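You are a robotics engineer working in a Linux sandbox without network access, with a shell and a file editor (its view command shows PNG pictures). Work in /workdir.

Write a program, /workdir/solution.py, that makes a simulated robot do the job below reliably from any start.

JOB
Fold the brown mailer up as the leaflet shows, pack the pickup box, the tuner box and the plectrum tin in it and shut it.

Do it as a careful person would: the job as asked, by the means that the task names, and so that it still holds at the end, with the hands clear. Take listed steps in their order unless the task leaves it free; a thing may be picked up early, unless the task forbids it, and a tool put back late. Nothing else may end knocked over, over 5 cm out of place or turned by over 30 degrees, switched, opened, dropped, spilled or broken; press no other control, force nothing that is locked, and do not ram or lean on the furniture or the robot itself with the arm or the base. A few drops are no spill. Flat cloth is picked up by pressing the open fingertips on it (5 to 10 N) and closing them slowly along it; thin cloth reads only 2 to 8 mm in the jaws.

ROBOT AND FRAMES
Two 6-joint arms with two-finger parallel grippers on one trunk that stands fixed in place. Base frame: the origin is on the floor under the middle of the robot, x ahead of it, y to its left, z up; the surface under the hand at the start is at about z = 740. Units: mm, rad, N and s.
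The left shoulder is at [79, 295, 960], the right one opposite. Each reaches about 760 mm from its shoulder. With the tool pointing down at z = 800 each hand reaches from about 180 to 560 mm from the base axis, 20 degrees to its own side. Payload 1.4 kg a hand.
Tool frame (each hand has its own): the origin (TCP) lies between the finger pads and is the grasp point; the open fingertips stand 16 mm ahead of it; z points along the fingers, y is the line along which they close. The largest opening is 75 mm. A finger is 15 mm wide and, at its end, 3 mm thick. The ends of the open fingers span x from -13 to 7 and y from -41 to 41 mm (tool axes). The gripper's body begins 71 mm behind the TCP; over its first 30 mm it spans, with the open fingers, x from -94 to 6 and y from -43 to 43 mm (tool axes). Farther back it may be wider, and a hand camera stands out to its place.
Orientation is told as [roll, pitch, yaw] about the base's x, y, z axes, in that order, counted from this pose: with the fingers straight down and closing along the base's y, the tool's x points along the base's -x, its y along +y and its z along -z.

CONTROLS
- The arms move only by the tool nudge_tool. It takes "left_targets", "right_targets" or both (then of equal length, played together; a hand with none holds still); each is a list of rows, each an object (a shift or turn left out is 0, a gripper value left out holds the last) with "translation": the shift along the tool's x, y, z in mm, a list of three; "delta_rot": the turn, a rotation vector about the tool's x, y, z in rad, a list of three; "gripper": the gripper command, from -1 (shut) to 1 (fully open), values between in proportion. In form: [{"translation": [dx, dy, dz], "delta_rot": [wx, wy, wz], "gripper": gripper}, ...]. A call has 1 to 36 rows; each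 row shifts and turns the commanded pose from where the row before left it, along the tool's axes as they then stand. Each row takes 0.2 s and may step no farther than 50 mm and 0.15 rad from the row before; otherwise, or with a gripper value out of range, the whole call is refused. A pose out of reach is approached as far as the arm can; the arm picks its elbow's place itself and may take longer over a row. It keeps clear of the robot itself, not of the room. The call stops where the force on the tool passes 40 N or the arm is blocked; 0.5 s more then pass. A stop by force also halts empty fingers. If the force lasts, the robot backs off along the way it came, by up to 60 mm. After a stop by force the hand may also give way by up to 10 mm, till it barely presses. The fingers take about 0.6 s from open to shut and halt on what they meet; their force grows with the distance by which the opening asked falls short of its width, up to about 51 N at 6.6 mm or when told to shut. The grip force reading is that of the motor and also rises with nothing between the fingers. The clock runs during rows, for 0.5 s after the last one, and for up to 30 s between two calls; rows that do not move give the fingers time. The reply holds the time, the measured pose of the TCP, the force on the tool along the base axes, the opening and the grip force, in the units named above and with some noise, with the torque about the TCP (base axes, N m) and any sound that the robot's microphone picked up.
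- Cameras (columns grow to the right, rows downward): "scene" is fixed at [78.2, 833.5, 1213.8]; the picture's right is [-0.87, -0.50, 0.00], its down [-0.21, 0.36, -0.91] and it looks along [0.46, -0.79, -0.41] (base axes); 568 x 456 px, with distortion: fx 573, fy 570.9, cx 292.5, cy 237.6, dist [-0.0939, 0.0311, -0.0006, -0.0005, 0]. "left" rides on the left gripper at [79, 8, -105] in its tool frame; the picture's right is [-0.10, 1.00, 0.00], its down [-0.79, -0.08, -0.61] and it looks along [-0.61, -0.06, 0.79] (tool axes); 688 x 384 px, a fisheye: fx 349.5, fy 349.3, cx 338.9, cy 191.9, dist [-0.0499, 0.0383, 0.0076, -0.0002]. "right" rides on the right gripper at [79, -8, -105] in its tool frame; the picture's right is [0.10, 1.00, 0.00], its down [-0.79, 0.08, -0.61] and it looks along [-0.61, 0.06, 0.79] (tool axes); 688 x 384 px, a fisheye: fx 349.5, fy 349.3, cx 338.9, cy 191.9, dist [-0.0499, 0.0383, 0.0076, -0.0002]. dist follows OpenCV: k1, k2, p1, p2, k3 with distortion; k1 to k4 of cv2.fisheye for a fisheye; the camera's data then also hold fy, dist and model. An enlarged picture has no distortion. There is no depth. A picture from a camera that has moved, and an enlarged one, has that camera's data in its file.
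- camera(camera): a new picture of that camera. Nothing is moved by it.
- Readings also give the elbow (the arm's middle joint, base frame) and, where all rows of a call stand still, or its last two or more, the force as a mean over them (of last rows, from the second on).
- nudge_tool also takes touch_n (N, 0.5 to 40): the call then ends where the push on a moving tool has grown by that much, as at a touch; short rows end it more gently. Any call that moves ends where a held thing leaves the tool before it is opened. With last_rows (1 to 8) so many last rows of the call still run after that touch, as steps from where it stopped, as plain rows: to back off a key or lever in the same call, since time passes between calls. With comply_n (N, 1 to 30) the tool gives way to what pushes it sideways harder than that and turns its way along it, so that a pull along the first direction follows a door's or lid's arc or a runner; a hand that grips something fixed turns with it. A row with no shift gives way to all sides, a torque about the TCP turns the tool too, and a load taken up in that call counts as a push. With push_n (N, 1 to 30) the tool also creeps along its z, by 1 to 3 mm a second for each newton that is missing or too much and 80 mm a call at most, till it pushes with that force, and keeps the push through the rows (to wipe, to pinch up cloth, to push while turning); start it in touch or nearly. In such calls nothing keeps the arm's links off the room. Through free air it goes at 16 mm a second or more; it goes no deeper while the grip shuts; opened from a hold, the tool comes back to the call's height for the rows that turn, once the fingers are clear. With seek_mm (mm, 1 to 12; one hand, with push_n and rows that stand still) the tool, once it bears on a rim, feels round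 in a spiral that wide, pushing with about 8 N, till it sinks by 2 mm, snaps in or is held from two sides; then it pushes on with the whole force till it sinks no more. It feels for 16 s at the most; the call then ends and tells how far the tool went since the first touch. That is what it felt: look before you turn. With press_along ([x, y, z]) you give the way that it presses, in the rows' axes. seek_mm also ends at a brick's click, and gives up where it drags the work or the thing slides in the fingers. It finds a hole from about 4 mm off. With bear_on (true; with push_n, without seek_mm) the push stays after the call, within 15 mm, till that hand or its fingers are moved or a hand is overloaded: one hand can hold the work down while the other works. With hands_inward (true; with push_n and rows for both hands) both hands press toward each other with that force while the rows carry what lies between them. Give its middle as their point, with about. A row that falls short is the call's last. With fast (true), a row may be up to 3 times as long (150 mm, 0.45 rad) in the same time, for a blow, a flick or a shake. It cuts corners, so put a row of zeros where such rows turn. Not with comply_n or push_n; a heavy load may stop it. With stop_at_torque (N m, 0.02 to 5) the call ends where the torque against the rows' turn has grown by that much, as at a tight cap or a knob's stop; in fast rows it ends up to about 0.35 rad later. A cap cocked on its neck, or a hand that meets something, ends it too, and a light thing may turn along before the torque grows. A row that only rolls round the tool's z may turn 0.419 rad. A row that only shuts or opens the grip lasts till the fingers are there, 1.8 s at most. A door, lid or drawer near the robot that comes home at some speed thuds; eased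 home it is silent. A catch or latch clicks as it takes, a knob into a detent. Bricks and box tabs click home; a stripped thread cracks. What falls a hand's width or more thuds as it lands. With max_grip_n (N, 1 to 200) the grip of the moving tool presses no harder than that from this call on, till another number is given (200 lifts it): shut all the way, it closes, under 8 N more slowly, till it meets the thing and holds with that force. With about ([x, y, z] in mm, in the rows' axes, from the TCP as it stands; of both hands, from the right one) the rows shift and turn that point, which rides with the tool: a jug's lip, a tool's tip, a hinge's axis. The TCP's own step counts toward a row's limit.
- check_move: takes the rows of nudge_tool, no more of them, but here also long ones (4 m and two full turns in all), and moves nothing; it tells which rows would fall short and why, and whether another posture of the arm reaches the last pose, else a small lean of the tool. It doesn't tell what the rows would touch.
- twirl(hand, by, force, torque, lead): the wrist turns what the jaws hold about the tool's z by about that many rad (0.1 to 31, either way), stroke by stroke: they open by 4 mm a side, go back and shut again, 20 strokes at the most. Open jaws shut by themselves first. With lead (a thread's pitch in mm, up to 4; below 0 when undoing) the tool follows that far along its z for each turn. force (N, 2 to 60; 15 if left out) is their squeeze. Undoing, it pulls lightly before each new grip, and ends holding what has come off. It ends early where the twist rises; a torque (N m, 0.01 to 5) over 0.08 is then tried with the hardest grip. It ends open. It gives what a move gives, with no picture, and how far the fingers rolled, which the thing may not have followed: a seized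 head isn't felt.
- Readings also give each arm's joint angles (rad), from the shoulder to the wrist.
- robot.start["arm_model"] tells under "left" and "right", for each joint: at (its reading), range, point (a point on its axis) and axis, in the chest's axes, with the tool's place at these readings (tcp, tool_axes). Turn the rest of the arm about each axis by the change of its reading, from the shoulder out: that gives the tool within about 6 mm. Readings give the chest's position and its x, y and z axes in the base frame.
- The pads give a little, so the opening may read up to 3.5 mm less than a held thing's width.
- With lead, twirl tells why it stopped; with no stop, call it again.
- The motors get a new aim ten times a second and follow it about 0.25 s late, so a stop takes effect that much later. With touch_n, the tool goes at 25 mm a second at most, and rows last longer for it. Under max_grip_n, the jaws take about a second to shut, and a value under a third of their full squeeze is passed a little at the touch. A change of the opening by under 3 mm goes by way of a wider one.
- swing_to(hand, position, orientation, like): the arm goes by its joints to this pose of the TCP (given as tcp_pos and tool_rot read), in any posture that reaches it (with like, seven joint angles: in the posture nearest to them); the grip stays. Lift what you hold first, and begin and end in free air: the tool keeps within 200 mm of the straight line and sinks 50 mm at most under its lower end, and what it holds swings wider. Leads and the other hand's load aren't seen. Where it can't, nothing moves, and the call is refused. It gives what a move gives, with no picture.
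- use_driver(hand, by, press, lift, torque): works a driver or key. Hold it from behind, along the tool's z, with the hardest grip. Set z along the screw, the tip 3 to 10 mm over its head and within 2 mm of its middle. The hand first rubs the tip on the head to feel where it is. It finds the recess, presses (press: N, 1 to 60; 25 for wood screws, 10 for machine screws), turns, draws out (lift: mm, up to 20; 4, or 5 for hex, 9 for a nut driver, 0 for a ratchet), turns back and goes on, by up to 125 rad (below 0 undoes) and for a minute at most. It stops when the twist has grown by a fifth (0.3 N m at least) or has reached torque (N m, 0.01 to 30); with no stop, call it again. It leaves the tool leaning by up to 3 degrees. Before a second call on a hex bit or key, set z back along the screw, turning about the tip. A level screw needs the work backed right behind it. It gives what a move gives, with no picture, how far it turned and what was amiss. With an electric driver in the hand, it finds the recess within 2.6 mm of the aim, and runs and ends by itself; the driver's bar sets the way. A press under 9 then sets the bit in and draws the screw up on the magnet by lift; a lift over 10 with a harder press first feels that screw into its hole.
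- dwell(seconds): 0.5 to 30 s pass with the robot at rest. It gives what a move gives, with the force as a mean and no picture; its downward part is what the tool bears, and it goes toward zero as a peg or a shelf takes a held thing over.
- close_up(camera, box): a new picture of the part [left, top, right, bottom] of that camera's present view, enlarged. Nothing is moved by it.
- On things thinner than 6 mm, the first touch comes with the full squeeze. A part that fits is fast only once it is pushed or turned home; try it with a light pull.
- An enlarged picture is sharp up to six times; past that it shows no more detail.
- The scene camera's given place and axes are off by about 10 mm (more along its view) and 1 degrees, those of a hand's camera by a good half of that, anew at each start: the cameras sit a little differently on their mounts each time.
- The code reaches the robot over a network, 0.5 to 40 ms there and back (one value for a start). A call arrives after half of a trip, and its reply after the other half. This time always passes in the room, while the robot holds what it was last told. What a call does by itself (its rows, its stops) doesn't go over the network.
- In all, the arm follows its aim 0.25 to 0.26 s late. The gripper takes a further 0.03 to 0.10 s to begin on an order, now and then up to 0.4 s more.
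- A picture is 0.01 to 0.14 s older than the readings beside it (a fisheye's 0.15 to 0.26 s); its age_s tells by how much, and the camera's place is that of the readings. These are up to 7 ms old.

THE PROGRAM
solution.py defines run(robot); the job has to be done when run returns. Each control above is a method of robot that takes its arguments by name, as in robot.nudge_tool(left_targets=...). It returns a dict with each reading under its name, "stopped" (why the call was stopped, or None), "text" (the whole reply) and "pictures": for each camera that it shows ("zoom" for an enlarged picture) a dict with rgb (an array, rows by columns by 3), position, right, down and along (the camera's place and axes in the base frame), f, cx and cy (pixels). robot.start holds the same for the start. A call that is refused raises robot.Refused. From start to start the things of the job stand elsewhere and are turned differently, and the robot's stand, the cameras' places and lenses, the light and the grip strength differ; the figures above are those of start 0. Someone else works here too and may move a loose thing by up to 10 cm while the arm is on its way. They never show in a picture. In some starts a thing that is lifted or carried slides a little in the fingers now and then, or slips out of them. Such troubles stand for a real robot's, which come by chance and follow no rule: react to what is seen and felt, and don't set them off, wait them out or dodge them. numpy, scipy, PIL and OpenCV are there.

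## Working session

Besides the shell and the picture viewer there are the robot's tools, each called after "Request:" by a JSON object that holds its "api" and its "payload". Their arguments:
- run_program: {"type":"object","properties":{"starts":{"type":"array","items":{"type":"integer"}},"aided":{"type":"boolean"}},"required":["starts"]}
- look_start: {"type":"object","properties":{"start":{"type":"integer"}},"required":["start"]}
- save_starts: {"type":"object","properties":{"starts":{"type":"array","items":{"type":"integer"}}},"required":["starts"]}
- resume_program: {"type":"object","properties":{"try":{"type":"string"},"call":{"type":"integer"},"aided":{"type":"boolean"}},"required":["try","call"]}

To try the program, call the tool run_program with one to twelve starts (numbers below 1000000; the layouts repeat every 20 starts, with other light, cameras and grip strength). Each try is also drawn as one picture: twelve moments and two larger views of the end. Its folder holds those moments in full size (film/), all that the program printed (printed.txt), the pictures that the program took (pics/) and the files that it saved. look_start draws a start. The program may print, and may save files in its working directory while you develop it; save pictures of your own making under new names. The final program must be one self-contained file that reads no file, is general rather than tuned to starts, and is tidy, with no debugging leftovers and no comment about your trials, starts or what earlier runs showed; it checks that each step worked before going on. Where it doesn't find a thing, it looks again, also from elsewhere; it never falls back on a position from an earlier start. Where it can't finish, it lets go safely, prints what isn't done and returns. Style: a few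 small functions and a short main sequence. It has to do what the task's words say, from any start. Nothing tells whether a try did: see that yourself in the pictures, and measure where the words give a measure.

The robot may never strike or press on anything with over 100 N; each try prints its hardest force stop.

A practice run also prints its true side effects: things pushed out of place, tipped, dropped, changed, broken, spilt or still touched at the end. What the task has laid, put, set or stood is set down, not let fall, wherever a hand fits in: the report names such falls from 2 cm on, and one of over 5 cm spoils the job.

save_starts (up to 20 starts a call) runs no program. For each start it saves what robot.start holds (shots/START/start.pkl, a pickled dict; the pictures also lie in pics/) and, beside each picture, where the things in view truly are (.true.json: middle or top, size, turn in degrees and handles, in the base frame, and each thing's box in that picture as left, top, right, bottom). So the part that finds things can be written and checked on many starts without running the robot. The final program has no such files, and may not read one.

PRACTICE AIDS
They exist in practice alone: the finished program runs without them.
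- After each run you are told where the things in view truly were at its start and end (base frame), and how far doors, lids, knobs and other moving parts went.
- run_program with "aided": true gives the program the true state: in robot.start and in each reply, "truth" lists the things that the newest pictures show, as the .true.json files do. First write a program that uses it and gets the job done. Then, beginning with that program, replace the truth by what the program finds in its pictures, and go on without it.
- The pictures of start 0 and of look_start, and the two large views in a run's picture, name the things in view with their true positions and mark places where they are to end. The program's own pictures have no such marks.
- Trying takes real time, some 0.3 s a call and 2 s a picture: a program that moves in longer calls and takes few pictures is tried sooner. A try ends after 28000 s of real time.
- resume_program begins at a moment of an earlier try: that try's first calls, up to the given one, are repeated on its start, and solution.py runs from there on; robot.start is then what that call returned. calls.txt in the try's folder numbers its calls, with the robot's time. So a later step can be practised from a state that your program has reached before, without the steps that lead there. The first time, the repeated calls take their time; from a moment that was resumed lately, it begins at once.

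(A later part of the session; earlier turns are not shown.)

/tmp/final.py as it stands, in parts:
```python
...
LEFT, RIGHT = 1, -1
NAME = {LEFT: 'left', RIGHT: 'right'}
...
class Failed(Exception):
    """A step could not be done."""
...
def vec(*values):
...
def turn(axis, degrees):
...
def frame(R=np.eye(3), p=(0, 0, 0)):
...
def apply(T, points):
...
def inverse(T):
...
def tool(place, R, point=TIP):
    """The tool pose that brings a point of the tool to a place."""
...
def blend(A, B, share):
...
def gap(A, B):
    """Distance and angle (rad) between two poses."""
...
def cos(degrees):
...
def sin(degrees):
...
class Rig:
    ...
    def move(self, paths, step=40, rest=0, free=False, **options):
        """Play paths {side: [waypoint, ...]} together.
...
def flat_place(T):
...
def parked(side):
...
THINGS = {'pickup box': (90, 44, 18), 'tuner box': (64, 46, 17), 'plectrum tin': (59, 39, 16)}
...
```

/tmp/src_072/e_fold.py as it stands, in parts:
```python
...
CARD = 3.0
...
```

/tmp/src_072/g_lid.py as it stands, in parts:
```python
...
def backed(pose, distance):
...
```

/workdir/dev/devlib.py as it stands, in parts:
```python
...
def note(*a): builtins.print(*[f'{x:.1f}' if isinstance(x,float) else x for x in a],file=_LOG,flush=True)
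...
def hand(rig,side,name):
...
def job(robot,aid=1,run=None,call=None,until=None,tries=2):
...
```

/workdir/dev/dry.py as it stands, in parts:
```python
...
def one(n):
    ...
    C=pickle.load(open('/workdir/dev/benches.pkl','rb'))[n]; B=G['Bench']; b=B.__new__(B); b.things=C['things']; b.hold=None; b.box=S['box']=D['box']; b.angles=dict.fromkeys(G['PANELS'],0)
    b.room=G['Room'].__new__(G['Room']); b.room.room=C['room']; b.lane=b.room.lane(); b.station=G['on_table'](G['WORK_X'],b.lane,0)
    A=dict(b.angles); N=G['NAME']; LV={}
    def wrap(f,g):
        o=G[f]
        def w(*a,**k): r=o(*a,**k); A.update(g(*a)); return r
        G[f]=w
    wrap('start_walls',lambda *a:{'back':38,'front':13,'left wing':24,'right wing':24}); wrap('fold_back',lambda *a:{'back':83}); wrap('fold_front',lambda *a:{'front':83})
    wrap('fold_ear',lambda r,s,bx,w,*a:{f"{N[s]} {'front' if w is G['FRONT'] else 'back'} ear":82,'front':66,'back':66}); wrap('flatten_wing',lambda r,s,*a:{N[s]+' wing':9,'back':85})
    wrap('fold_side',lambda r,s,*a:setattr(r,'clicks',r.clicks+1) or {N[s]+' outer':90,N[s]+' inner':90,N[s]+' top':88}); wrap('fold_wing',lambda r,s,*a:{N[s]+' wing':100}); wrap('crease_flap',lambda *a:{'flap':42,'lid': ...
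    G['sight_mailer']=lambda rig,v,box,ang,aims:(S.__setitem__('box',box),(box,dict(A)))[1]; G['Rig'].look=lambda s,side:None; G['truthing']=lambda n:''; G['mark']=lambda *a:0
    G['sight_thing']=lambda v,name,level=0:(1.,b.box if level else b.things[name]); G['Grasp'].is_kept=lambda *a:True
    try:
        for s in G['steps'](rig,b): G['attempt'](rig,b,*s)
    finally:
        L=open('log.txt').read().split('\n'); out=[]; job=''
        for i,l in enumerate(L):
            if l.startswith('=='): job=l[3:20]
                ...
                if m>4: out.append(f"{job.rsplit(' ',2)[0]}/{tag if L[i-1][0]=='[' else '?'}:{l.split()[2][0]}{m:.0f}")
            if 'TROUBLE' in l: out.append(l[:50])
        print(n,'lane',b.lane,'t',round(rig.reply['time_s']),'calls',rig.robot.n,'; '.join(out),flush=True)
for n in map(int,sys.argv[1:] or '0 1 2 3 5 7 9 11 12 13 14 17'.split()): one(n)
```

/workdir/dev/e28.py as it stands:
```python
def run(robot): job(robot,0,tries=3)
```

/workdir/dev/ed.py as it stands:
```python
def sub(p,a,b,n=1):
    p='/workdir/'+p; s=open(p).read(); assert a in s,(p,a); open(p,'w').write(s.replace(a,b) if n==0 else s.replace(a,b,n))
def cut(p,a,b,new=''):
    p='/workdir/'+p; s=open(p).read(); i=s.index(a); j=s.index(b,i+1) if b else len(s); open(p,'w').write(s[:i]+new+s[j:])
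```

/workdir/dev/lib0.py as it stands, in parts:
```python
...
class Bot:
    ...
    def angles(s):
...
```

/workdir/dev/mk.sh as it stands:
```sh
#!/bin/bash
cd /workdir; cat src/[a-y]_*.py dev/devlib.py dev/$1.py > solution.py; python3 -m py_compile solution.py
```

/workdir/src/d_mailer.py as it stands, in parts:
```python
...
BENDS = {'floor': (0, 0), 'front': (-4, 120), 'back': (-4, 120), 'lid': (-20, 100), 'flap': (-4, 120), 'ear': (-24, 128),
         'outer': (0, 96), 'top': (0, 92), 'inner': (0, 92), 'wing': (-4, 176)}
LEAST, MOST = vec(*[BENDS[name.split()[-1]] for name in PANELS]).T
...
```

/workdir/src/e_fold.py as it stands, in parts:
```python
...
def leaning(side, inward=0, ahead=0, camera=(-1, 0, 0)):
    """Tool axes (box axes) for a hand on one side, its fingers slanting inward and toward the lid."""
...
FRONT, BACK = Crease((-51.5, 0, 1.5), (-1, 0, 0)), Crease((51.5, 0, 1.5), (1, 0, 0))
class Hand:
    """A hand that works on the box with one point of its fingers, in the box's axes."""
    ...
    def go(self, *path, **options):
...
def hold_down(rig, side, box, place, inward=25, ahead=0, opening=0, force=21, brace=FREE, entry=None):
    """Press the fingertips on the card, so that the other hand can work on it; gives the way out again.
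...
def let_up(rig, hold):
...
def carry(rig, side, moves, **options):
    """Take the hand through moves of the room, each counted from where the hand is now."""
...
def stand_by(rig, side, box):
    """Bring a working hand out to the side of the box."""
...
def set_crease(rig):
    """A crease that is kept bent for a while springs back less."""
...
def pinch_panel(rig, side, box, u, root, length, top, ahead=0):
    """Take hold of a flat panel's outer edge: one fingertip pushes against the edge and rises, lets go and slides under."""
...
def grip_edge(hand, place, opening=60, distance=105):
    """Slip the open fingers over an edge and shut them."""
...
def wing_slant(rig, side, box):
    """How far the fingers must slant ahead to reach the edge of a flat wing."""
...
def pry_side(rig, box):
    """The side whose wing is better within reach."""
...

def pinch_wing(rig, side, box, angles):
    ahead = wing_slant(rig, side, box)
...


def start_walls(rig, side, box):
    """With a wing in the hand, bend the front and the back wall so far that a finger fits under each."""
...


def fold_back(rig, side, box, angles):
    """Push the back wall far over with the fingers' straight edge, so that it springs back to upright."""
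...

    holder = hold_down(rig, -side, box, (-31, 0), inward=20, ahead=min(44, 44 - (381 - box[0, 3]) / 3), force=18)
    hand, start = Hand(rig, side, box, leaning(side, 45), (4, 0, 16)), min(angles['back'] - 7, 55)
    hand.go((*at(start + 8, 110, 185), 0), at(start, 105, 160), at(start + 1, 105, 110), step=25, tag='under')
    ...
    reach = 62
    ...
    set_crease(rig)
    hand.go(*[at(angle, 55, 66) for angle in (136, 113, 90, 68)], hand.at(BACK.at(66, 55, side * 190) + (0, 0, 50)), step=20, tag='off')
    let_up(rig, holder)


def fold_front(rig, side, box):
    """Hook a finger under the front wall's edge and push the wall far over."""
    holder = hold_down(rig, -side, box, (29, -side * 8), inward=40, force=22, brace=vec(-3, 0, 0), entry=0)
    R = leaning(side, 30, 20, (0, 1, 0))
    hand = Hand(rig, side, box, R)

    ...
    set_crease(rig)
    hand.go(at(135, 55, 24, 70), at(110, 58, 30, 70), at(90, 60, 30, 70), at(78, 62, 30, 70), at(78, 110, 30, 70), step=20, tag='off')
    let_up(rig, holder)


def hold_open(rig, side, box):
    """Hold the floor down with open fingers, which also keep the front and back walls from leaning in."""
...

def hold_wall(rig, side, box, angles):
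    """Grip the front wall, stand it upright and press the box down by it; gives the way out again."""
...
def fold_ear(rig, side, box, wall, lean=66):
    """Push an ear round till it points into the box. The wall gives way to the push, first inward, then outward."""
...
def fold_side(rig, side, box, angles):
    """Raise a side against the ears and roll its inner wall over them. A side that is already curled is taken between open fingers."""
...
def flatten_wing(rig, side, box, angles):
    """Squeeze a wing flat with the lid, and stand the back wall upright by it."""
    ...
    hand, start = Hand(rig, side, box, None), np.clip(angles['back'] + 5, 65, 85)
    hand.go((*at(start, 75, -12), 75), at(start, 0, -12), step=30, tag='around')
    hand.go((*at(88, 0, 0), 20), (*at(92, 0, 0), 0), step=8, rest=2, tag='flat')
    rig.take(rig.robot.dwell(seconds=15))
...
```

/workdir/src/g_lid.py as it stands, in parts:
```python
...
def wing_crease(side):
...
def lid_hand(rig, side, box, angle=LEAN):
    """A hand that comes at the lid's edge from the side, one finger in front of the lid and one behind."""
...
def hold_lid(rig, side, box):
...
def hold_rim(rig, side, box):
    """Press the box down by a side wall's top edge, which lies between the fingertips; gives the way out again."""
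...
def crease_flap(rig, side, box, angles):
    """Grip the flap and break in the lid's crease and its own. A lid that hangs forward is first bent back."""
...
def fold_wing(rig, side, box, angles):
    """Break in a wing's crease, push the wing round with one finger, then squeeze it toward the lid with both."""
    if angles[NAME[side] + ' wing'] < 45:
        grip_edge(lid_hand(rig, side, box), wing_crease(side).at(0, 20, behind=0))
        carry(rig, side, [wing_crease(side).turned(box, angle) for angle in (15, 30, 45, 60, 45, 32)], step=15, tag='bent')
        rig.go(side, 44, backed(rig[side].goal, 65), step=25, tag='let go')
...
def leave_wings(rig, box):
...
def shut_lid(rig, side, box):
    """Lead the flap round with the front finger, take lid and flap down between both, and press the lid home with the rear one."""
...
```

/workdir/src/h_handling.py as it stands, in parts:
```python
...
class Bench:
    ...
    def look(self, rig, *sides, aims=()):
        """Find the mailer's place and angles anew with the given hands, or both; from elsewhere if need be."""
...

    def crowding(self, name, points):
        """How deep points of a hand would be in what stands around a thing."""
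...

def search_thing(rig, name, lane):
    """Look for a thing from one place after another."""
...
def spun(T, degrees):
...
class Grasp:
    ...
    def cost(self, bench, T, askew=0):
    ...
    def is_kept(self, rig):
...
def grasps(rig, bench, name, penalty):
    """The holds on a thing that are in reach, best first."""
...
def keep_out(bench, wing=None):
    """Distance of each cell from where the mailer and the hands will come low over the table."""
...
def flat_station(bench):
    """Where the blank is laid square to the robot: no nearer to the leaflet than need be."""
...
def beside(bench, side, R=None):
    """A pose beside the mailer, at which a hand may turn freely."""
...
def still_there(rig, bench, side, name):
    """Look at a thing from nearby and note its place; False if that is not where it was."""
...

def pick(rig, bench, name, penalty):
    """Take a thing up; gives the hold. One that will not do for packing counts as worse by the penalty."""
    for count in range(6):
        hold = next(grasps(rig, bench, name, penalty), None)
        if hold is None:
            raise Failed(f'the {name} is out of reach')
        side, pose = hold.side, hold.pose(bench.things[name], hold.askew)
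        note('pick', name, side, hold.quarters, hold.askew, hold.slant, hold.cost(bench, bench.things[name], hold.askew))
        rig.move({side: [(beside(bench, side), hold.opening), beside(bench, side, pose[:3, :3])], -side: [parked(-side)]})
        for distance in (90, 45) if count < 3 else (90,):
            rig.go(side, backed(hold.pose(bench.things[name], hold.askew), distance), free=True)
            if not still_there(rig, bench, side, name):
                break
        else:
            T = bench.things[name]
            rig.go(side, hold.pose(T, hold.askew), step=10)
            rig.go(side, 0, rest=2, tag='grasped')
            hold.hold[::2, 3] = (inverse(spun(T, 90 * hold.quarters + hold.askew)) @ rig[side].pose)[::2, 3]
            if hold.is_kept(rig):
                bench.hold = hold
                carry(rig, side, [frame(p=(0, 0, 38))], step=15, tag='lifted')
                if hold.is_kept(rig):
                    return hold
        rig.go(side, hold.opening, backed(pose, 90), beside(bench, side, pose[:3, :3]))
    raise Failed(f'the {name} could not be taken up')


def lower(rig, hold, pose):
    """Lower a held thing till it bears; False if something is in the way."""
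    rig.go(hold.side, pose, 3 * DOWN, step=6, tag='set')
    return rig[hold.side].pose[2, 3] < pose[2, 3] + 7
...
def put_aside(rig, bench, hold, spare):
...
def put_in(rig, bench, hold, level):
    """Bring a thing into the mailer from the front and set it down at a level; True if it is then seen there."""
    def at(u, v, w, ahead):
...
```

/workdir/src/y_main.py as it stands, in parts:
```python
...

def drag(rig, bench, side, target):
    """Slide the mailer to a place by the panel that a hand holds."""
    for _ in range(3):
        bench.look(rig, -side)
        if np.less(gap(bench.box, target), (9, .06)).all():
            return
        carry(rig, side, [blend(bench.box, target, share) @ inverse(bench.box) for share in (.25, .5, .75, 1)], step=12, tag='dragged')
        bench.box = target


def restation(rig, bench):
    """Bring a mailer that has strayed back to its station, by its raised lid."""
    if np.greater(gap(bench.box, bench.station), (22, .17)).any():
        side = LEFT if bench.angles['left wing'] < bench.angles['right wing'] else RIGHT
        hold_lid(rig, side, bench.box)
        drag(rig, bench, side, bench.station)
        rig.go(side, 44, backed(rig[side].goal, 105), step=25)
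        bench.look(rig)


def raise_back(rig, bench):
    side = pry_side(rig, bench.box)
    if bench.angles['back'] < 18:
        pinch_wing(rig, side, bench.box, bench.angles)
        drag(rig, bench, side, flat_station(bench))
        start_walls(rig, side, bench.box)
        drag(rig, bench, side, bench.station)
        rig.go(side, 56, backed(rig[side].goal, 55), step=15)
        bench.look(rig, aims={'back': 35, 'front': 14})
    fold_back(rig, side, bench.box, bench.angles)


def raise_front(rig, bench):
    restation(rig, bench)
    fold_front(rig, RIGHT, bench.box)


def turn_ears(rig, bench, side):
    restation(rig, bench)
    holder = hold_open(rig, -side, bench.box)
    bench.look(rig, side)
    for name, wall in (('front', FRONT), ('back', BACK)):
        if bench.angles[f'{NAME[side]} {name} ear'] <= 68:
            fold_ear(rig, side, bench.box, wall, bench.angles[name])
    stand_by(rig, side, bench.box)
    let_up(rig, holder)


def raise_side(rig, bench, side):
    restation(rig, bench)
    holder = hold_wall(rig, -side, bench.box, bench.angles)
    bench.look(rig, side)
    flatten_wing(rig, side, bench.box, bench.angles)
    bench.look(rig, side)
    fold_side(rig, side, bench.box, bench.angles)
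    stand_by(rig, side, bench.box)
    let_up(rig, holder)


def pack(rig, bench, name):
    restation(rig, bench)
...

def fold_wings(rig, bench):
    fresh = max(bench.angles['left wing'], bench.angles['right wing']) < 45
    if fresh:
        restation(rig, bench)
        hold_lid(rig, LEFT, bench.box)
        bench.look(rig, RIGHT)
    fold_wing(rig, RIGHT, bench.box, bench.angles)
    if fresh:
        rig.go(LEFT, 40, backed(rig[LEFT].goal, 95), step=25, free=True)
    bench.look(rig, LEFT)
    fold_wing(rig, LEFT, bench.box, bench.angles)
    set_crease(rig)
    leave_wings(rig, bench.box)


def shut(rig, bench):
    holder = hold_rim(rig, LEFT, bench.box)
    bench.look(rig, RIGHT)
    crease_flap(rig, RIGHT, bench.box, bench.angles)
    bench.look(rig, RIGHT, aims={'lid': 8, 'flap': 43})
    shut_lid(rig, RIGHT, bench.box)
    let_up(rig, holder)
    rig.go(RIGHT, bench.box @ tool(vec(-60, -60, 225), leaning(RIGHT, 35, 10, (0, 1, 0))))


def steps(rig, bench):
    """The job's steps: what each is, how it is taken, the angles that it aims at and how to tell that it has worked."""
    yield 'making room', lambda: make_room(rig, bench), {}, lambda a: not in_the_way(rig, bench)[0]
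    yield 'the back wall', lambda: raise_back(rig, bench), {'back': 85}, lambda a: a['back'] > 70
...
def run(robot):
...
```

```bash
cd /workdir; cp -r src /tmp/src_088; dev/py - <<'E'
from ed import *
# A
sub('src/e_fold.py','''    hand.go((*at(start, 75, -12), 75), at(start, 0, -12), step=30, tag='around')
''','''    behind = 112 * sin(start - angles['back']) - 55 * sin(angles['lid']) - 29 * sin(angles[NAME[side] + ' wing']) - 6
    hand.go((*at(start, 75, behind), 75), at(start, 0, behind), step=30, tag='around')
''')
# B
sub('src/d_mailer.py',"'wing': (-4, 176)","'wing': (-40, 176)")
sub('src/g_lid.py','''    if angles[NAME[side] + ' wing'] < 45:
        grip_edge(lid_hand(rig, side, box), wing_crease(side).at(0, 20, behind=0))
''','''    bend = angles[NAME[side] + ' wing']
    if bend < 45:
        grip_edge(lid_hand(rig, side, box), wing_crease(side).at(0, 20, behind=max(0, -30 * sin(bend))))
''')
# F
sub('src/h_handling.py','''    def crowding(self, name, points):''','''    def confirm(self, rig, side):
        """Look with the free hand whether the mailer is still where the other hand has gone for it."""
        before = self.box
        self.look(rig, side)
        if np.greater(gap(before, self.box), (25, .2)).any():
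            raise Failed('the mailer is no longer where it was')

    def crowding(self, name, points):''')
cut('src/e_fold.py','def pinch_wing(','def start_walls(')
sub('src/e_fold.py','''    holder = hold_down(rig, -side, box, (-31, 0), inward=20, ahead=min(44, 44 - (381 - box[0, 3]) / 3), force=18)
''','')
sub('src/e_fold.py','''step=20, tag='off')
    let_up(rig, holder)


def fold_front(rig, side, box):
    """Hook a finger under the front wall's edge and push the wall far over."""
    holder = hold_down(rig, -side, box, (29, -side * 8), inward=40, force=22, brace=vec(-3, 0, 0), entry=0)
''','''step=20, tag='off')


def fold_front(rig, side, box):
    """Hook a finger under the front wall's edge and push the wall far over."""
''')
sub('src/e_fold.py','''at(78, 110, 30, 70), step=20, tag='off')
    let_up(rig, holder)
''','''at(78, 110, 30, 70), step=20, tag='off')
''')
cut('src/e_fold.py','def hold_open(','def hold_wall(')
cut('src/y_main.py','def drag(','def fold_wings(','''def raise_back(rig, bench):
    side = pry_side(rig, bench.box)
    if bench.angles['back'] < 18:
        pinch_wing(rig, bench, side)
        drag(rig, bench, side, flat_station(bench))
        start_walls(rig, side, bench.box)
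        drag(rig, bench, side, bench.station)
        rig.go(side, 56, backed(rig[side].goal, 55), step=15)
        bench.look(rig, aims={'back': 35, 'front': 14})
    if bench.angles['back'] >= 18:
        holder = hold_down(rig, -side, bench.box, (-31, 0), inward=20, ahead=min(44, 44 - (381 - bench.box[0, 3]) / 3), force=18)
        bench.confirm(rig, side)
        fold_back(rig, side, bench.box, bench.angles)
        let_up(rig, holder)


def raise_front(rig, bench):
    restation(rig, bench)
    holder = hold_down(rig, LEFT, bench.box, (29, 8), inward=40, force=22, brace=vec(-3, 0, 0), entry=0)
    bench.confirm(rig, RIGHT)
    fold_front(rig, RIGHT, bench.box)
    let_up(rig, holder)


def turn_ears(rig, bench, side):
    """The fingers that hold the floor down are open, which keeps the front and the back wall from leaning in."""
    restation(rig, bench)
    holder = hold_down(rig, -side, bench.box, (0, -side * 34), inward=30, opening=56, entry=4)
    bench.confirm(rig, side)
    for name, wall in (('front', FRONT), ('back', BACK)):
        if bench.angles[f'{NAME[side]} {name} ear'] <= 68:
            fold_ear(rig, side, bench.box, wall, bench.angles[name])
    stand_by(rig, side, bench.box)
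    let_up(rig, holder)


def raise_side(rig, bench, side):
    restation(rig, bench)
    holder = hold_wall(rig, -side, bench.box, bench.angles)
    bench.confirm(rig, side)
    flatten_wing(rig, side, bench.box, bench.angles)
    bench.confirm(rig, side)
    fold_side(rig, side, bench.box, bench.angles)
    stand_by(rig, side, bench.box)
    let_up(rig, holder)


def pack(rig, bench, name):
    hold = pick(rig, bench, name, 20)
    if not hold.packs:
        put_aside(rig, bench, hold, keep_out(bench))
        hold = pick(rig, bench, name, 100)
    if hold.packs and put_in(rig, bench, hold, CARD + sum(size[2] for key, size in THINGS.items() if key not in bench.things)):
        del bench.things[name]


''')
sub('src/y_main.py','def raise_back(','''def pinch_wing(rig, bench, side):
    """Take hold of a wing of the flat blank, prying it up unless it already stands off the table."""
    ahead = wing_slant(rig, side, bench.box)
    if bench.angles[NAME[side] + ' wing'] > 18:
        grip_edge(Hand(rig, side, bench.box, leaning(side, 45, ahead)), (177, side * 104, 28), 52, 70)
    else:
        holder = hold_down(rig, -side, frame(p=apply(bench.box, (150, -side * 50, 0))), (0, 0), 18, 10, opening=20, force=22)
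        bench.confirm(rig, side)
        pinch_panel(rig, side, bench.box, 177, 77.1, 58.4, 35, ahead)
        let_up(rig, holder)


def raise_back(''')
cut('src/y_main.py','def fold_wings(','def steps(','''def fold_wings(rig, bench):
    """While one wing is flat, a hand holds the lid there; the last wing is folded against the hand that keeps the first."""
    last = flatter_wing(bench)
    flat = bench.angles[NAME[last] + ' wing'] < 45
    if flat:
        restation(rig, bench)
        hold_lid(rig, last, bench.box)
        bench.confirm(rig, -last)
    fold_wing(rig, -last, bench.box, bench.angles)
    if flat:
        rig.go(last, 40, backed(rig[last].goal, 95), step=25, free=True)
    bench.confirm(rig, last)
    fold_wing(rig, last, bench.box, bench.angles)
    set_crease(rig)
    leave_wings(rig, bench.box)


def shut(rig, bench):
    holder = hold_rim(rig, LEFT, bench.box)
    bench.confirm(rig, RIGHT)
    crease_flap(rig, RIGHT, bench.box, bench.angles)
    bench.look(rig, RIGHT, aims={'lid': 8, 'flap': 43})
    shut_lid(rig, RIGHT, bench.box)
    let_up(rig, holder)
    rig.go(RIGHT, bench.box @ tool(vec(-60, -60, 225), leaning(RIGHT, 35, 10, (0, 1, 0))))


''')
# D, E
sub('src/h_handling.py','def search_thing(','''def drag(rig, bench, side, target):
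    """Slide the mailer to a place by the panel that a hand holds."""
    for pulls_left in (3, 2, 1, 0):
        bench.look(rig, -side)
        if rig[side].width < 1:
            raise Failed('the card has left the fingers')
        if not pulls_left or np.less(gap(bench.box, target), (9, .06)).all():
            return
        carry(rig, side, [blend(bench.box, target, share) @ inverse(bench.box) for share in (.25, .5, .75, 1)], step=12, tag='dragged')
        bench.box = target


def flatter_wing(bench):
    """The side at which the lid is better gripped; the left, if both will do."""
    return LEFT if bench.angles['left wing'] < max(45, bench.angles['right wing']) else RIGHT


def restation(rig, bench, aside=0):
    """Bring a mailer that has strayed back to its station, or so far to the left of it, by its raised lid."""
    side, target = flatter_wing(bench), bench.station @ frame(p=(0, aside, 0))
    if np.greater(gap(bench.box, target), (22, .17)).any():
        hold_lid(rig, side, bench.box)
        drag(rig, bench, side, target)
        rig.go(side, 44, backed(rig[side].goal, 105), step=25)
        bench.look(rig)


def give_room(rig, bench, name):
    """Have the mailer at its station, or farther off where its wing would keep a hand from a thing."""
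    u, v, _ = apply(inverse(bench.station), bench.things[name][:3, 3])
    restation(rig, bench, -np.sign(v) * np.clip(np.interp(u, (115, 260), (205, 160)) - abs(v), 0, 90))


def search_thing(''')
cut('src/h_handling.py','def pick(','def lower(','''def pick(rig, bench, name, penalty):
    """Take a thing up; gives the hold. One that will not do for packing counts as worse by the penalty."""
    for looks in (2, 2, 2, 1, 1, 0):
        if bench.angles['front'] > 45:
            give_room(rig, bench, name)
        hold = next(grasps(rig, bench, name, penalty), None)
        if hold is None:
            raise Failed(f'the {name} is out of reach')
        side, pose = hold.side, hold.pose(bench.things[name], hold.askew)
        note('pick', name, side, hold.quarters, hold.askew, hold.slant, hold.cost(bench, bench.things[name], hold.askew))
        rig.move({side: [(beside(bench, side), hold.opening), beside(bench, side, pose[:3, :3])], -side: [parked(-side)]})
        for count, distance in enumerate((90, 45)):
            rig.go(side, backed(hold.pose(bench.things[name], hold.askew), distance), free=True)
            if count < looks and not still_there(rig, bench, side, name):
                break
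        else:
            T = bench.things[name]
            rig.go(side, hold.pose(T, hold.askew), step=10)
            rig.go(side, 0, rest=2, tag='grasped')
            hold.hold[::2, 3] = (inverse(spun(T, 90 * hold.quarters + hold.askew)) @ rig[side].pose)[::2, 3]
            if hold.is_kept(rig):
                bench.hold = hold
                carry(rig, side, [frame(p=(0, 0, 38))], step=15, tag='lifted')
                if hold.is_kept(rig):
                    return hold
        rig.go(side, hold.opening, backed(pose, 90), beside(bench, side, pose[:3, :3]))
    raise Failed(f'the {name} could not be taken up')


''')
sub('src/h_handling.py','''    if hold.is_kept(rig):
        rig.go(side, at(10, 0''','''    if hold.is_kept(rig):
        bench.confirm(rig, -side)
        rig.go(side, at(10, 0''')
sub('dev/e28.py','def run(robot): job(robot,0,tries=3)',"def run(robot): S['both']=1; job(robot,0,tries=4)")
E
grep -n "def put_in" -A24 src/h_handling.py
```

```text
255:def put_in(rig, bench, hold, level):
256-    """Bring a thing into the mailer from the front and set it down at a level; True if it is then seen there."""
257-    def at(u, v, w, ahead):
258-        R = turn((0, 1, 0), -ahead) @ turn((0, 0, 1), -90 * side)
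259-        return bench.box @ tool(vec(u, side * v, w), R, vec(0, 0, THINGS[hold.name][2] / 2)) @ hold.hold
260-
261-    side, here = hold.side, rig[hold.side].goal
262-    way = [beside(bench, side), at(-35, 190, 110, 15), at(-25, 70, 105, 20), at(0, 0, 95, 20)]
263-    rig.go(side, backed(here, 50), beside(bench, side, here[:3, :3]), *way, step=30, free=True, tag='over')
264-    if hold.is_kept(rig):
265-        bench.confirm(rig, -side)
266-        rig.go(side, at(10, 0, max(50, level + 25), 16), step=10, free=True, tag='in')
267-        lower(rig, hold, at(13, 0, level + 10, 12))
268-        release(rig, hold)
269-        rig.go(side, at(8, 0, level + 55, 16), step=15)
270-    rig.go(side, way[-1], (at(-20, 10, 125, 20), 75), step=25)
271-    share, T = sight_thing(rig.look(side), hold.name, level)
272-    note('   packed', hold.name, share * 100., flat_place(inverse(bench.box) @ T) if share else '', truthing(hold.name))
273-    rig.go(side, *way[-2::-1])
274-    return share > .3 and outside(bench.box, (70, 110), T[:3, 3]) == 0
```

```bash
cd /workdir; dev/py - <<'E'
from ed import *
sub('src/y_main.py','''    flatten_wing(rig, side, bench.box, bench.angles)
    bench.confirm(rig, side)''','''    flatten_wing(rig, side, bench.box, bench.angles)
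    bench.look(rig, side)''')
sub('src/y_main.py','    bench.confirm(rig, last)','    bench.look(rig, last)')
sub('src/h_handling.py','''    if hold.is_kept(rig):
        bench.confirm(rig, -side)
''','''    bench.confirm(rig, -side)
    if hold.is_kept(rig):
''')
sub('src/h_handling.py',"if bench.angles['front'] > 45:","if bench.angles['back'] > 45:")
sub('src/d_mailer.py',"'wing': (-40, 176)","'wing': (-72, 176)")
# dry run: scripted angles and a moved thing from the environment
sub('dev/dry.py',"{N[s]+' wing':9,'back':85}","{N[s]+' wing':9,'back':85}")
sub('dev/dry.py',"else 'back'} ear\":82,'front':66,'back':66}","else 'back'} ear\":82,'front':66,'back':69,'lid':-12,**({'right wing':-2} if os.environ.get('FLAT') else {})}")
sub('dev/dry.py',"        for s in G['steps'](rig,b): G['attempt'](rig,b,*s)","""        for s in G['steps'](rig,b):
            if os.environ.get('MOVE') and s[0].startswith('packing'):
                u,v,yaw=eval(os.environ['MOVE']); k=s[0][12:]; b.things[k]=G['on_table'](G['WORK_X']+u,b.lane+v*(1 if 'pickup' in k else -1),yaw*(-1 if 'pickup' in k else 1))
            G['attempt'](rig,b,*s)""")
sub('dev/dry.py',"            if 'TROUBLE' in l: out.append(l[:50])","            if 'TROUBLE' in l: out.append(l[:50])\n            if os.environ.get('MOVE') and l.startswith('pick '): out.append(' '.join(l.split()[3:]))")
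E
dev/mk.sh e28; export OMP_NUM_THREADS=1; (FLAT=1 python3 dev/dry.py 1 3 9 14 & MOVE='(122,147,138)' python3 dev/dry.py 5 7 11 ; wait); cat dev/t2.py | head -30
```

```text
5 lane -35 t 905 calls 317 -1 3 0 12 -0.9; 1 0 0 22 0.1; 1 0 18 22 8.6; -1 0 -18 22 8.6; packing/?:r16; packing/over:r16; -1 0 -18 22 8.6; packing/?:r16; packing/over:r16; shutting the/bear:r5; shutting the/c126:r10
1 lane -35 t 850 calls 305 the right side/around:r5; shutting the/bear:r6; shutting the/c126:r10
7 lane 20 t 885 calls 305 1 0 0 32 1.3; 1 0 18 22 8.6; packing/?:l15; packing/over:l15; -1 0 -18 22 8.6; -1 0 -18 22 8.6; shutting the/c126:r12
3 lane 20 t 848 calls 305 shutting the/c126:r10
11 lane 60 t 880 calls 303 -1 2 0 12 -2.0; 1 0 18 22 8.6; packing/?:l24; packing/over:l24; packing/dragged:l16; -1 0 -18 22 8.6; -1 0 -18 22 8.6; the lid's/?:l16; the lid's/?:l10; shutting the/c126:r8
9 lane 75 t 834 calls 294 the right side/flat:r6; the right side/off:r5; the lid's/?:l10
14 lane -10 t 822 calls 283 shutting the/c126:r10
from looks import *
import time
from multiprocessing import Pool
cv2.setNumThreads(1)
PARTS=list(PANELS)
def avec(a): return np.nan_to_num(vec(*[a.get(n,0) for n in PARTS]))
def expected(L,nxt):
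    j,two=L['job'],len(L['views'])==2; n='left' if 'left' in j else 'right'
    if not two: return {'flap':45} if j=='shutting the lid' and L['true'][1]['flap']>25 else {}
    if j=='the back wall': return {'back':84} if nxt!=j else {'back':36,'front':14}
    if j=='the front wall': return {'front':82}
    if 'ears' in j: return {n+' front ear':94,n+' back ear':86}
    if 'side' in j: return {n+' outer':90,n+' top':90,n+' inner':90}
    if 'wings' in j: return {'left wing':104,'right wing':104}
    if 'shut' in j: return {'lid':90,'flap':88}
    return {}
def sight(rig,V,box,ang,exp):
    S['qs']=[]; o=sight_mailer(rig,V,box,ang,exp); return (S['qs'][0],*(o or (box,ang)))
def chain(d):
    Ls=list(looks(d)); out=[]; box,ang=Ls[0]['prior']; last=box
    for i,L in enumerate(Ls):
        rig,V=build(L); t=time.time()
        if gap(L['prior'][0],last)[0]>.01: box=L['prior'][0]
        q,box,ang=sight(rig,V,box,ang,expected(L,Ls[i+1]['job'] if i+1<len(Ls) else '')); last=L['true'][0]
        out.append(dict(name=L['name'],job=L['job'],sides=[v.arm.side for v in V],q=q,box=box,ang=ang,true=L['true'],t=time.time()-t,seen=set(sum([v.seen for v in V],[]))))
    return out
if __name__=='__main__':
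    ds=sorted(sum([glob.glob('/workdir/runs/'+a) for a in sys.argv[1:]],[]))
    R=sum(Pool(2).map(chain,ds,1),[]); pickle.dump(R,open('/tmp/R2.pkl','wb'))
```

```bash
cd /workdir; dev/py - <<'E'
from ed import *
sub('src/y_main.py','''    if not hold.packs:
''','''    if not hold.packs or gap(bench.box, bench.station)[0] > 30:
''')
E
cat > dev/e29.py <<'E'
_attempt=attempt
def attempt(rig,bench,job,step,aims,done):
    """the mailer is shifted behind the program's back before each step"""
    rng=S.setdefault('rng',np.random.default_rng(int(bench.box[0,3]*10)))
    if S['inject'] and job not in('making room','shutting the lid','packing the tuner box','packing the plectrum tin'):
        a=rng.uniform(70,290); d=rng.uniform(45,75); T=frame(turn((0,0,1),rng.uniform(-10,10)),(d*cos(a),d*sin(a)*.8,0))
        note('INJECT',flat_place(T)); believed=bench.box
        if job=='the back wall': bench.box=S['box']=bench.box@inverse(T)
        else:
            side=flatter_wing(bench); hold_lid(rig,side,bench.box); drag(rig,bench,side,bench.station@T); rig.go(side,44,backed(rig[side].goal,105),step=25)
            bench.look(rig); bench.box=S['box']=bench.station
    _attempt(rig,bench,job,step,aims,done)
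def run(robot): S['both']=1; S['inject']=1; job(robot,0,tries=4)
E
dev/mk.sh e28; export OMP_NUM_THREADS=1; (MOVE='(122,147,138)' python3 dev/dry.py 5 11 &  MOVE='(20,150,20)' python3 dev/dry.py 7 9 ; wait); sed -i "s/'wing': (-4, 176)/'wing': (-72, 176)/" src/d_mailer.py; cat dev/looks.py | head -20; cat dev/t3.py
```

```text
7 lane 20 t 975 calls 359 1 0 0 32 1.3; 1 0 0 12 37.2; 1 0 0 12 -2.9; -1 1 0 42 6.5; packing/?:r6; -1 0 0 12 -2.9; -1 1 0 42 6.5; packing/?:r6; -1 0 0 12 -2.9; shutting the/c126:r12
5 lane -35 t 1004 calls 371 -1 3 0 12 -0.9; 1 0 0 22 0.1; 1 0 18 22 8.6; 1 0 0 12 -2.9; -1 0 -18 22 8.6; packing/?:r16; -1 0 0 12 -2.9; -1 0 -18 22 8.6; packing/?:r16; -1 0 0 12 -2.9; shutting the/bear:r5; shutting the/c126:r10
11 lane 60 t 981 calls 357 -1 2 0 12 -2.0; 1 0 18 22 8.6; packing/?:l24; 1 0 0 12 -2.9; packing/dragged:l16; -1 0 -18 22 8.6; packing/?:l16; -1 0 0 12 -2.9; packing/dragged:l16; -1 0 -18 22 8.6; packing/?:l16; -1 0 0 12 -2.9; the lid's/?:l10; shutting the/c126:r8
9 lane 75 t 992 calls 371 1 0 0 12 -2.5; -1 0 0 12 -2.8; the right side/flat:r6; the right side/off:r5; 1 0 0 12 37.2; 1 0 0 12 -2.9; packing/dragged:l16; -1 1 0 42 6.5; packing/?:l16; -1 0 0 12 -2.9; packing/dragged:l16; -1 1 0 42 6.5; packing/?:l16; -1 0 0 12 -2.9; the lid's/?:l10
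import sys; sys.path.insert(0,'/workdir/dev')
from pics import *
class Stub: pass
def looks(d):
    f=open(d+'/looks.pkl','rb')
    while 1:
        try: L=pickle.load(f)
        except EOFError: return
        L['name']=d.split('/')[-1].replace('_start','/')+f":{L['views'][0]['n']}"; yield L
def build(L):
    rig=Stub(); rig.arms={}
    for h,(T,w) in L['hands'].items(): a=rig.arms[h]=Stub(); a.pose,a.width,a.side,a.card=T,w,h,L['card'][h]
    V=[]
    for p in L['views']:
        v=View({**p['picture'],'rgb':cv2.imdecode(p['picture']['rgb'],1)}); v.pose=p['pose']; v.arm=a=rig.arms[p['side']]; v.hand,v.opening=a.pose,a.width; v.seen=p['seen']; V.append(v)
    return rig,V
def bright(im): return np.clip((im/255.)**.75*255*1.1,0,255).astype('u1')
def wire(v,box,ang,im,col=(0,255,0)):
    for n,M in folded1(ang).items():
        o=np.array([(u,w,1.5) for u,w in PANELS[n][3]]); o=np.vstack([np.linspace(a,b,6) for a,b in zip(o,np.roll(o,-1,0))])
from looks import *
R=pickle.load(open(sys.argv[1] if len(sys.argv)>1 else '/tmp/R2.pkl','rb'))
E=np.array([flat_place(inverse(r['true'][0])@r['box']) for r in R]); print(len(R),'time %.1f'%np.mean([r['t'] for r in R]),'pose mean',E.mean(0),'sd',E.std(0),'q pct',np.percentile([r['q']*100 for r in R],(0,2,10,50,90)))
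for k in R[0]['true'][1]:
    e=np.array([r['ang'][k]-r['true'][1][k] for r in R]); e=e[np.isfinite(e)]; print(f'{short(k)} {np.median(e):.1f}/{np.percentile(abs(e),90):.0f}',end='  ')
print()
for r,e in zip(R,E):
    bad={k:v for k,v in r['true'][1].items() if abs(r['ang'][k]-v)>(9 if k in('front','back') else 15)}
    if bad or abs(e[:2]).max()>4 or abs(e[2])>2: print(r['name'],r['job'][-10:],r['sides'],'q%.0f'%(r['q']*100),e,*[f"{short(k)} {v:.0f}>{r['ang'][k]:.0f}" for k,v in bad.items()])
```

```bash
cd /workdir; export OMP_NUM_THREADS=1; (cd dev; nohup python3 t2.py '088_start800014' '088_start1001' '088_start60011' '088_start319' > /tmp/t2.log 2>&1 &) ; dev/mk.sh e29
```

```text
(no output)
```

Request:
{"api": "run_program", "payload": {"starts": [5000,6003,7008], "aided": true}}

```text
start 5000: the program ran to its end; ended at 509 s after 254 calls; force stops 0; side effects: none; picture: runs/089_start5000/film.png
truly, at the start (base frame, mm): brown mailer middle [378.0, 131.0, 741.0], turned -112.0 degrees; pickup box middle [510.0, 378.0, 749.0], turned -94.0 degrees; brown mailer inside top [382.0, 129.0, 743.0], turned -112.0 degrees; tuner box middle [480.0, -163.0, 748.0], turned -37.0 degrees; plectrum tin middle [357.0, -183.0, 748.0], turned -171.0 degrees; brown mailer right inner wall middle [304.0, -51.0, 741.0], turned to -0.0 degrees (shut 90.0, open 0.0); brown mailer right wall top middle [318.0, -17.0, 741.0], turned to -0.0 degrees (shut 90.0, open 0.0); brown mailer right outer wall middle [332.0, 17.0, 741.0], turned to 0.0 degrees (shut 90.0, open 0.0); brown mailer right front ear middle [260.0, 63.0, 741.0], turned to -0.0 degrees (shut 90.0, open 0.0); brown mailer right back ear middle [415.0, -1.0, 741.0], turned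 to 0.0 degrees (shut 90.0, open 0.0); brown mailer front wall middle [299.0, 163.0, 741.0], turned to 0.0 degrees (shut 90.0, open 0.0); brown mailer left front ear middle [341.0, 262.0, 741.0], turned to -0.0 degrees (shut 90.0, open 0.0); brown mailer right lid wing middle [496.0, -28.0, 741.0], turned to 0.0 degrees (shut 90.0, open 0.0); brown mailer left outer wall middle [425.0, 244.0, 741.0], turned to -0.0 degrees (shut 90.0, open 0.0); brown mailer back wall middle [457.0, 98.0, 741.0], turned to -0.0 degrees (shut 90.0, open 0.0); red plug middle [383.0, -275.0, 747.0], turned -90.0 degrees
truly, at the end (base frame, mm): brown mailer middle [365.0, 144.0, 741.0], turned -90.0 degrees; pickup box middle [510.0, 378.0, 749.0], turned -94.0 degrees; brown mailer inside top [369.0, 144.0, 743.0], turned -90.0 degrees; tuner box middle [480.0, -163.0, 748.0], turned -37.0 degrees; brown mailer left front ear middle [282.0, 252.0, 750.0], turned to 1.1 degrees (shut 90.0, open 0.0); brown mailer right front ear middle [281.0, 36.0, 749.0], turned to 0.0 degrees (shut 90.0, open 0.0); brown mailer left inner wall middle [365.0, 340.0, 742.0], turned to 0.1 degrees (shut 90.0, open 0.0); brown mailer left wall top middle [365.0, 304.0, 742.0], turned to 0.1 degrees (shut 90.0, open 0.0); brown mailer right lid wing middle [453.0, 44.0, 854.0], turned to 25.2 degrees (shut 90.0, open 0.0); brown mailer right inner wall middle [364.0, -52.0, 742.0], turned to -0.0 degrees (shut 90.0, open 0.0); brown mailer right wall top middle [364.0, -16.0, 742.0], turned to -0.0 degrees (shut 90.0, open 0.0); brown mailer left outer wall middle [365.0, 266.0, 742.0], turned to 0.2 degrees (shut 90.0, open 0.0); brown mailer left lid wing middle [463.0, 246.0, 849.0], turned to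 -1.5 degrees (shut 90.0, open 0.0); brown mailer right outer wall middle [365.0, 21.0, 742.0], turned to 0.1 degrees (shut 90.0, open 0.0); brown mailer left back ear middle [433.0, 251.0, 770.0], turned to -10.4 degrees (shut 90.0, open 0.0); brown mailer right back ear middle [433.0, 36.0, 770.0], turned to -10.4 degrees (shut 90.0, open 0.0)
truly, parts that move: brown mailer right inner wall turns from 90 (shut) to 0 (open) degrees: -0 at the start, -0 to -0 on the way, -0 at the end; brown mailer right wall top turns from 90 (shut) to 0 (open) degrees: -0 at the start, -0 to -0 on the way, -0 at the end; brown mailer right outer wall turns from 90 (shut) to 0 (open) degrees: 0 at the start, 0 to 0.7 on the way, 0.1 at the end; brown mailer right front ear turns from 90 (shut) to 0 (open) degrees: -0 at the start, -0 to -0 on the way, 0 at the end; brown mailer right back ear turns from 90 (shut) to 0 (open) degrees: 0 at the start, -26.5 to 0.1 on the way, -10.4 at the end; brown mailer front wall turns from 90 (shut) to 0 (open) degrees: 0 at the start, 0 to 15.9 on the way, 13.6 at the end; brown mailer left front ear turns from 90 (shut) to 0 (open) degrees: -0 at the start, -0 to 1.5 on the way, 1.1 at the end; brown mailer right lid wing turns from 90 (shut) to 0 (open) degrees: 0 at the start, 0 to 53 on the way, 25.2 at the end
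Trouble with the back wall: the mailer is no longer where it was
Trouble with the front wall: the mailer is no longer where it was
Trouble with the front wall: the card is not in the fingers
Trouble with the front wall: the card is not in the fingers
Trouble with the front wall: the card is not in the fingers

start 6003: the program ran to its end; ended at 531 s after 295 calls; force stops 0; side effects: none; picture: runs/089_start6003/film.png
truly, at the start (base frame, mm): brown mailer middle [311.0, 18.0, 741.0], turned -112.0 degrees; pickup box middle [516.0, 202.0, 749.0], turned -166.0 degrees; brown mailer inside top [314.0, 17.0, 743.0], turned -112.0 degrees; tuner box middle [367.0, -304.0, 748.0], turned 29.0 degrees; plectrum tin middle [393.0, -217.0, 748.0], turned 9.0 degrees; brown mailer front wall middle [232.0, 50.0, 741.0], turned to 0.0 degrees (shut 90.0, open 0.0); brown mailer left front ear middle [273.0, 150.0, 741.0], turned to -0.0 degrees (shut 90.0, open 0.0); brown mailer left outer wall middle [357.0, 132.0, 741.0], turned to -0.0 degrees (shut 90.0, open 0.0); brown mailer right front ear middle [192.0, -50.0, 741.0], turned to -0.0 degrees (shut 90.0, open 0.0); brown mailer back wall middle [390.0, -14.0, 741.0], turned to -0.0 degrees (shut 90.0, open 0.0); brown mailer right outer wall middle [265.0, -95.0, 741.0], turned to -0.0 degrees (shut 90.0, open 0.0); brown mailer left wall top middle [371.0, 167.0, 741.0], turned to -0.0 degrees (shut 90.0, open 0.0); brown mailer right back ear middle [348.0, -113.0, 741.0], turned to 0.0 degrees (shut 90.0, open 0.0); brown mailer right inner wall middle [237.0, -163.0, 741.0], turned to -0.0 degrees (shut 90.0, open 0.0); brown mailer left back ear middle [429.0, 87.0, 741.0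], turned to 0.0 degrees (shut 90.0, open 0.0); brown mailer right wall top middle [250.0, -130.0, 741.0], turned to -0.0 degrees (shut 90.0, open 0.0)
truly, at the end (base frame, mm): brown mailer middle [366.0, 0.0, 741.0], turned -95.0 degrees; pickup box middle [514.0, 250.0, 749.0], turned -180.0 degrees; brown mailer inside top [370.0, 0.0, 743.0], turned -95.0 degrees; tuner box middle [576.0, -288.0, 748.0], turned 0.0 degrees; plectrum tin middle [476.0, -277.0, 748.0], turned -1.0 degrees; brown mailer left front ear middle [292.0, 114.0, 750.0], turned to 1.2 degrees (shut 90.0, open 0.0); brown mailer right lid wing middle [447.0, -107.0, 853.0], turned to 25.1 degrees (shut 90.0, open 0.0); brown mailer right front ear middle [274.0, -101.0, 749.0], turned to -0.0 degrees (shut 90.0, open 0.0); brown mailer right inner wall middle [350.0, -196.0, 742.0], turned to -0.0 degrees (shut 90.0, open 0.0); brown mailer right wall top middle [353.0, -159.0, 742.0], turned to -0.0 degrees (shut 90.0, open 0.0); brown mailer right outer wall middle [356.0, -122.0, 742.0], turned to 0.2 degrees (shut 90.0, open 0.0); brown mailer left wall top middle [379.0, 159.0, 742.0], turned to 0.1 degrees (shut 90.0, open 0.0); brown mailer left inner wall middle [382.0, 196.0, 742.0], turned to 0.0 degrees (shut 90.0, open 0.0); brown mailer left outer wall middle [376.0, 122.0, 742.0], turned to 0.1 degrees (shut 90.0, open 0.0); brown mailer left lid wing middle [474.0, 94.0, 848.0], turned to -1.5 degrees (shut 90.0, open 0.0); brown mailer right back ear middle [426.0, -112.0, 769.0], turned to -11.7 degrees (shut 90.0, open 0.0)
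truly, parts that move: brown mailer front wall turns from 90 (shut) to 0 (open) degrees: 0 at the start, 0 to 16 on the way, 13.8 at the end; brown mailer left front ear turns from 90 (shut) to 0 (open) degrees: -0 at the start, -0 to 1.4 on the way, 1.2 at the end; brown mailer left outer wall turns from 90 (shut) to 0 (open) degrees: -0 at the start, -0 to 3.2 on the way, 0.1 at the end; brown mailer right front ear turns from 90 (shut) to 0 (open) degrees: -0 at the start, -0 to -0 on the way, -0 at the end; brown mailer back wall turns from 90 (shut) to 0 (open) degrees: -0 at the start, -0.1 to 145.9 on the way, 66 at the end; brown mailer right outer wall turns from 90 (shut) to 0 (open) degrees: -0 at the start, -0 to 0.6 on the way, 0.2 at the end; brown mailer left wall top turns from 90 (shut) to 0 (open) degrees: -0 at the start, -0 to 0.1 on the way, 0.1 at the end; brown mailer right back ear turns from 90 (shut) to 0 (open) degrees: 0 at the start, -26 to 0.1 on the way, -11.7 at the end
Trouble with the back wall: the mailer is no longer where it was
Trouble with the front wall: the mailer is no longer where it was
Trouble with the front wall: the card is not in the fingers
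Trouble with the front wall: the card is not in the fingers
Trouble with the front wall: the card is not in the fingers

start 7008: the program ran to its end; ended at 529 s after 253 calls; force stops 0; side effects: none; picture: runs/089_start7008/film.png
truly, at the start (base frame, mm): brown mailer middle [371.0, 98.0, 741.0], turned -89.0 degrees; pickup box middle [505.0, 267.0, 749.0], turned -151.0 degrees; brown mailer inside top [375.0, 98.0, 743.0], turned -89.0 degrees; tuner box middle [508.0, -139.0, 748.0], turned -100.0 degrees; plectrum tin middle [597.0, -168.0, 748.0], turned 74.0 degrees; brown mailer right inner wall middle [375.0, -99.0, 741.0], turned to -0.0 degrees (shut 90.0, open 0.0); brown mailer right wall top middle [375.0, -62.0, 741.0], turned to -0.0 degrees (shut 90.0, open 0.0); brown mailer right front ear middle [289.0, -12.0, 741.0], turned to -0.0 degrees (shut 90.0, open 0.0); brown mailer right outer wall middle [374.0, -25.0, 741.0], turned to -0.0 degrees (shut 90.0, open 0.0); brown mailer left front ear middle [285.0, 204.0, 741.0], turned to -0.0 degrees (shut 90.0, open 0.0); brown mailer front wall middle [286.0, 96.0, 741.0], turned to 0.0 degrees (shut 90.0, open 0.0); brown mailer left outer wall middle [369.0, 220.0, 741.0], turned to -0.0 degrees (shut 90.0, open 0.0); brown mailer right back ear middle [458.0, -8.0, 741.0], turned to 0.0 degrees (shut 90.0, open 0.0); red plug middle [383.0, -325.0, 747.0], turned -90.0 degrees; brown mailer left wall top middle [368.0, 258.0, 741.0], turned to -0.0 degrees (shut 90.0, open 0.0); red patch lead middle [284.0, -355.0, 743.0]
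truly, at the end (base frame, mm): brown mailer middle [385.0, 52.0, 741.0], turned -92.0 degrees; pickup box middle [499.0, 287.0, 749.0], turned 180.0 degrees; brown mailer inside top [389.0, 52.0, 743.0], turned -92.0 degrees; tuner box middle [501.0, -182.0, 748.0], turned -180.0 degrees; plectrum tin middle [597.0, -168.0, 748.0], turned 74.0 degrees; brown mailer left lid wing middle [481.0, 151.0, 851.0], turned to -1.5 degrees (shut 90.0, open 0.0); brown mailer left back ear middle [455.0, 157.0, 770.0], turned to -11.6 degrees (shut 90.0, open 0.0); brown mailer lid middle [478.0, 49.0, 852.0], turned to -0.1 degrees (shut 90.0, open 0.0); brown mailer back wall middle [448.0, 50.0, 774.0], turned to 69.6 degrees (shut 90.0, open 0.0); brown mailer tuck flap middle [506.0, 48.0, 927.0], turned to 0.5 degrees (shut 90.0, open 0.0); brown mailer left outer wall middle [389.0, 174.0, 742.0], turned to 0.0 degrees (shut 90.0, open 0.0); brown mailer left front ear middle [331.0, 161.0, 773.0], turned to -1.4 degrees (shut 90.0, open 0.0); brown mailer left wall top middle [390.0, 212.0, 742.0], turned to -0.0 degrees (shut 90.0, open 0.0); brown mailer front wall middle [328.0, 53.0, 775.0], turned to 80.1 degrees (shut 90.0, open 0.0); brown mailer left inner wall middle [391.0, 248.0, 742.0], turned to -0.0 degrees (shut 90.0, open 0.0); brown mailer right front ear middle [324.0, -54.0, 773.0], turned to -1.4 degrees (shut 90.0, open 0.0)
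truly, parts that move: brown mailer right inner wall turns from 90 (shut) to 0 (open) degrees: -0 at the start, -0 to -0 on the way, -0 at the end; brown mailer right wall top turns from 90 (shut) to 0 (open) degrees: -0 at the start, -0 to -0 on the way, -0 at the end; brown mailer right front ear turns from 90 (shut) to 0 (open) degrees: -0 at the start, -1.6 to -0 on the way, -1.4 at the end; brown mailer right outer wall turns from 90 (shut) to 0 (open) degrees: -0 at the start, -0 to 0.7 on the way, 0.1 at the end; brown mailer left front ear turns from 90 (shut) to 0 (open) degrees: -0 at the start, -1.6 to 0.9 on the way, -1.4 at the end; brown mailer front wall turns from 90 (shut) to 0 (open) degrees: 0 at the start, 0 to 135.2 on the way, 80.1 at the end; brown mailer left outer wall turns from 90 (shut) to 0 (open) degrees: -0 at the start, -0 to 3 on the way, 0 at the end; brown mailer right back ear turns from 90 (shut) to 0 (open) degrees: 0 at the start, -25.6 to 0.1 on the way, -11.6 at the end
Trouble with the back wall: the right hand cannot reach [575.  61. 867.]
Trouble with the front wall: the mailer is no longer where it was
```

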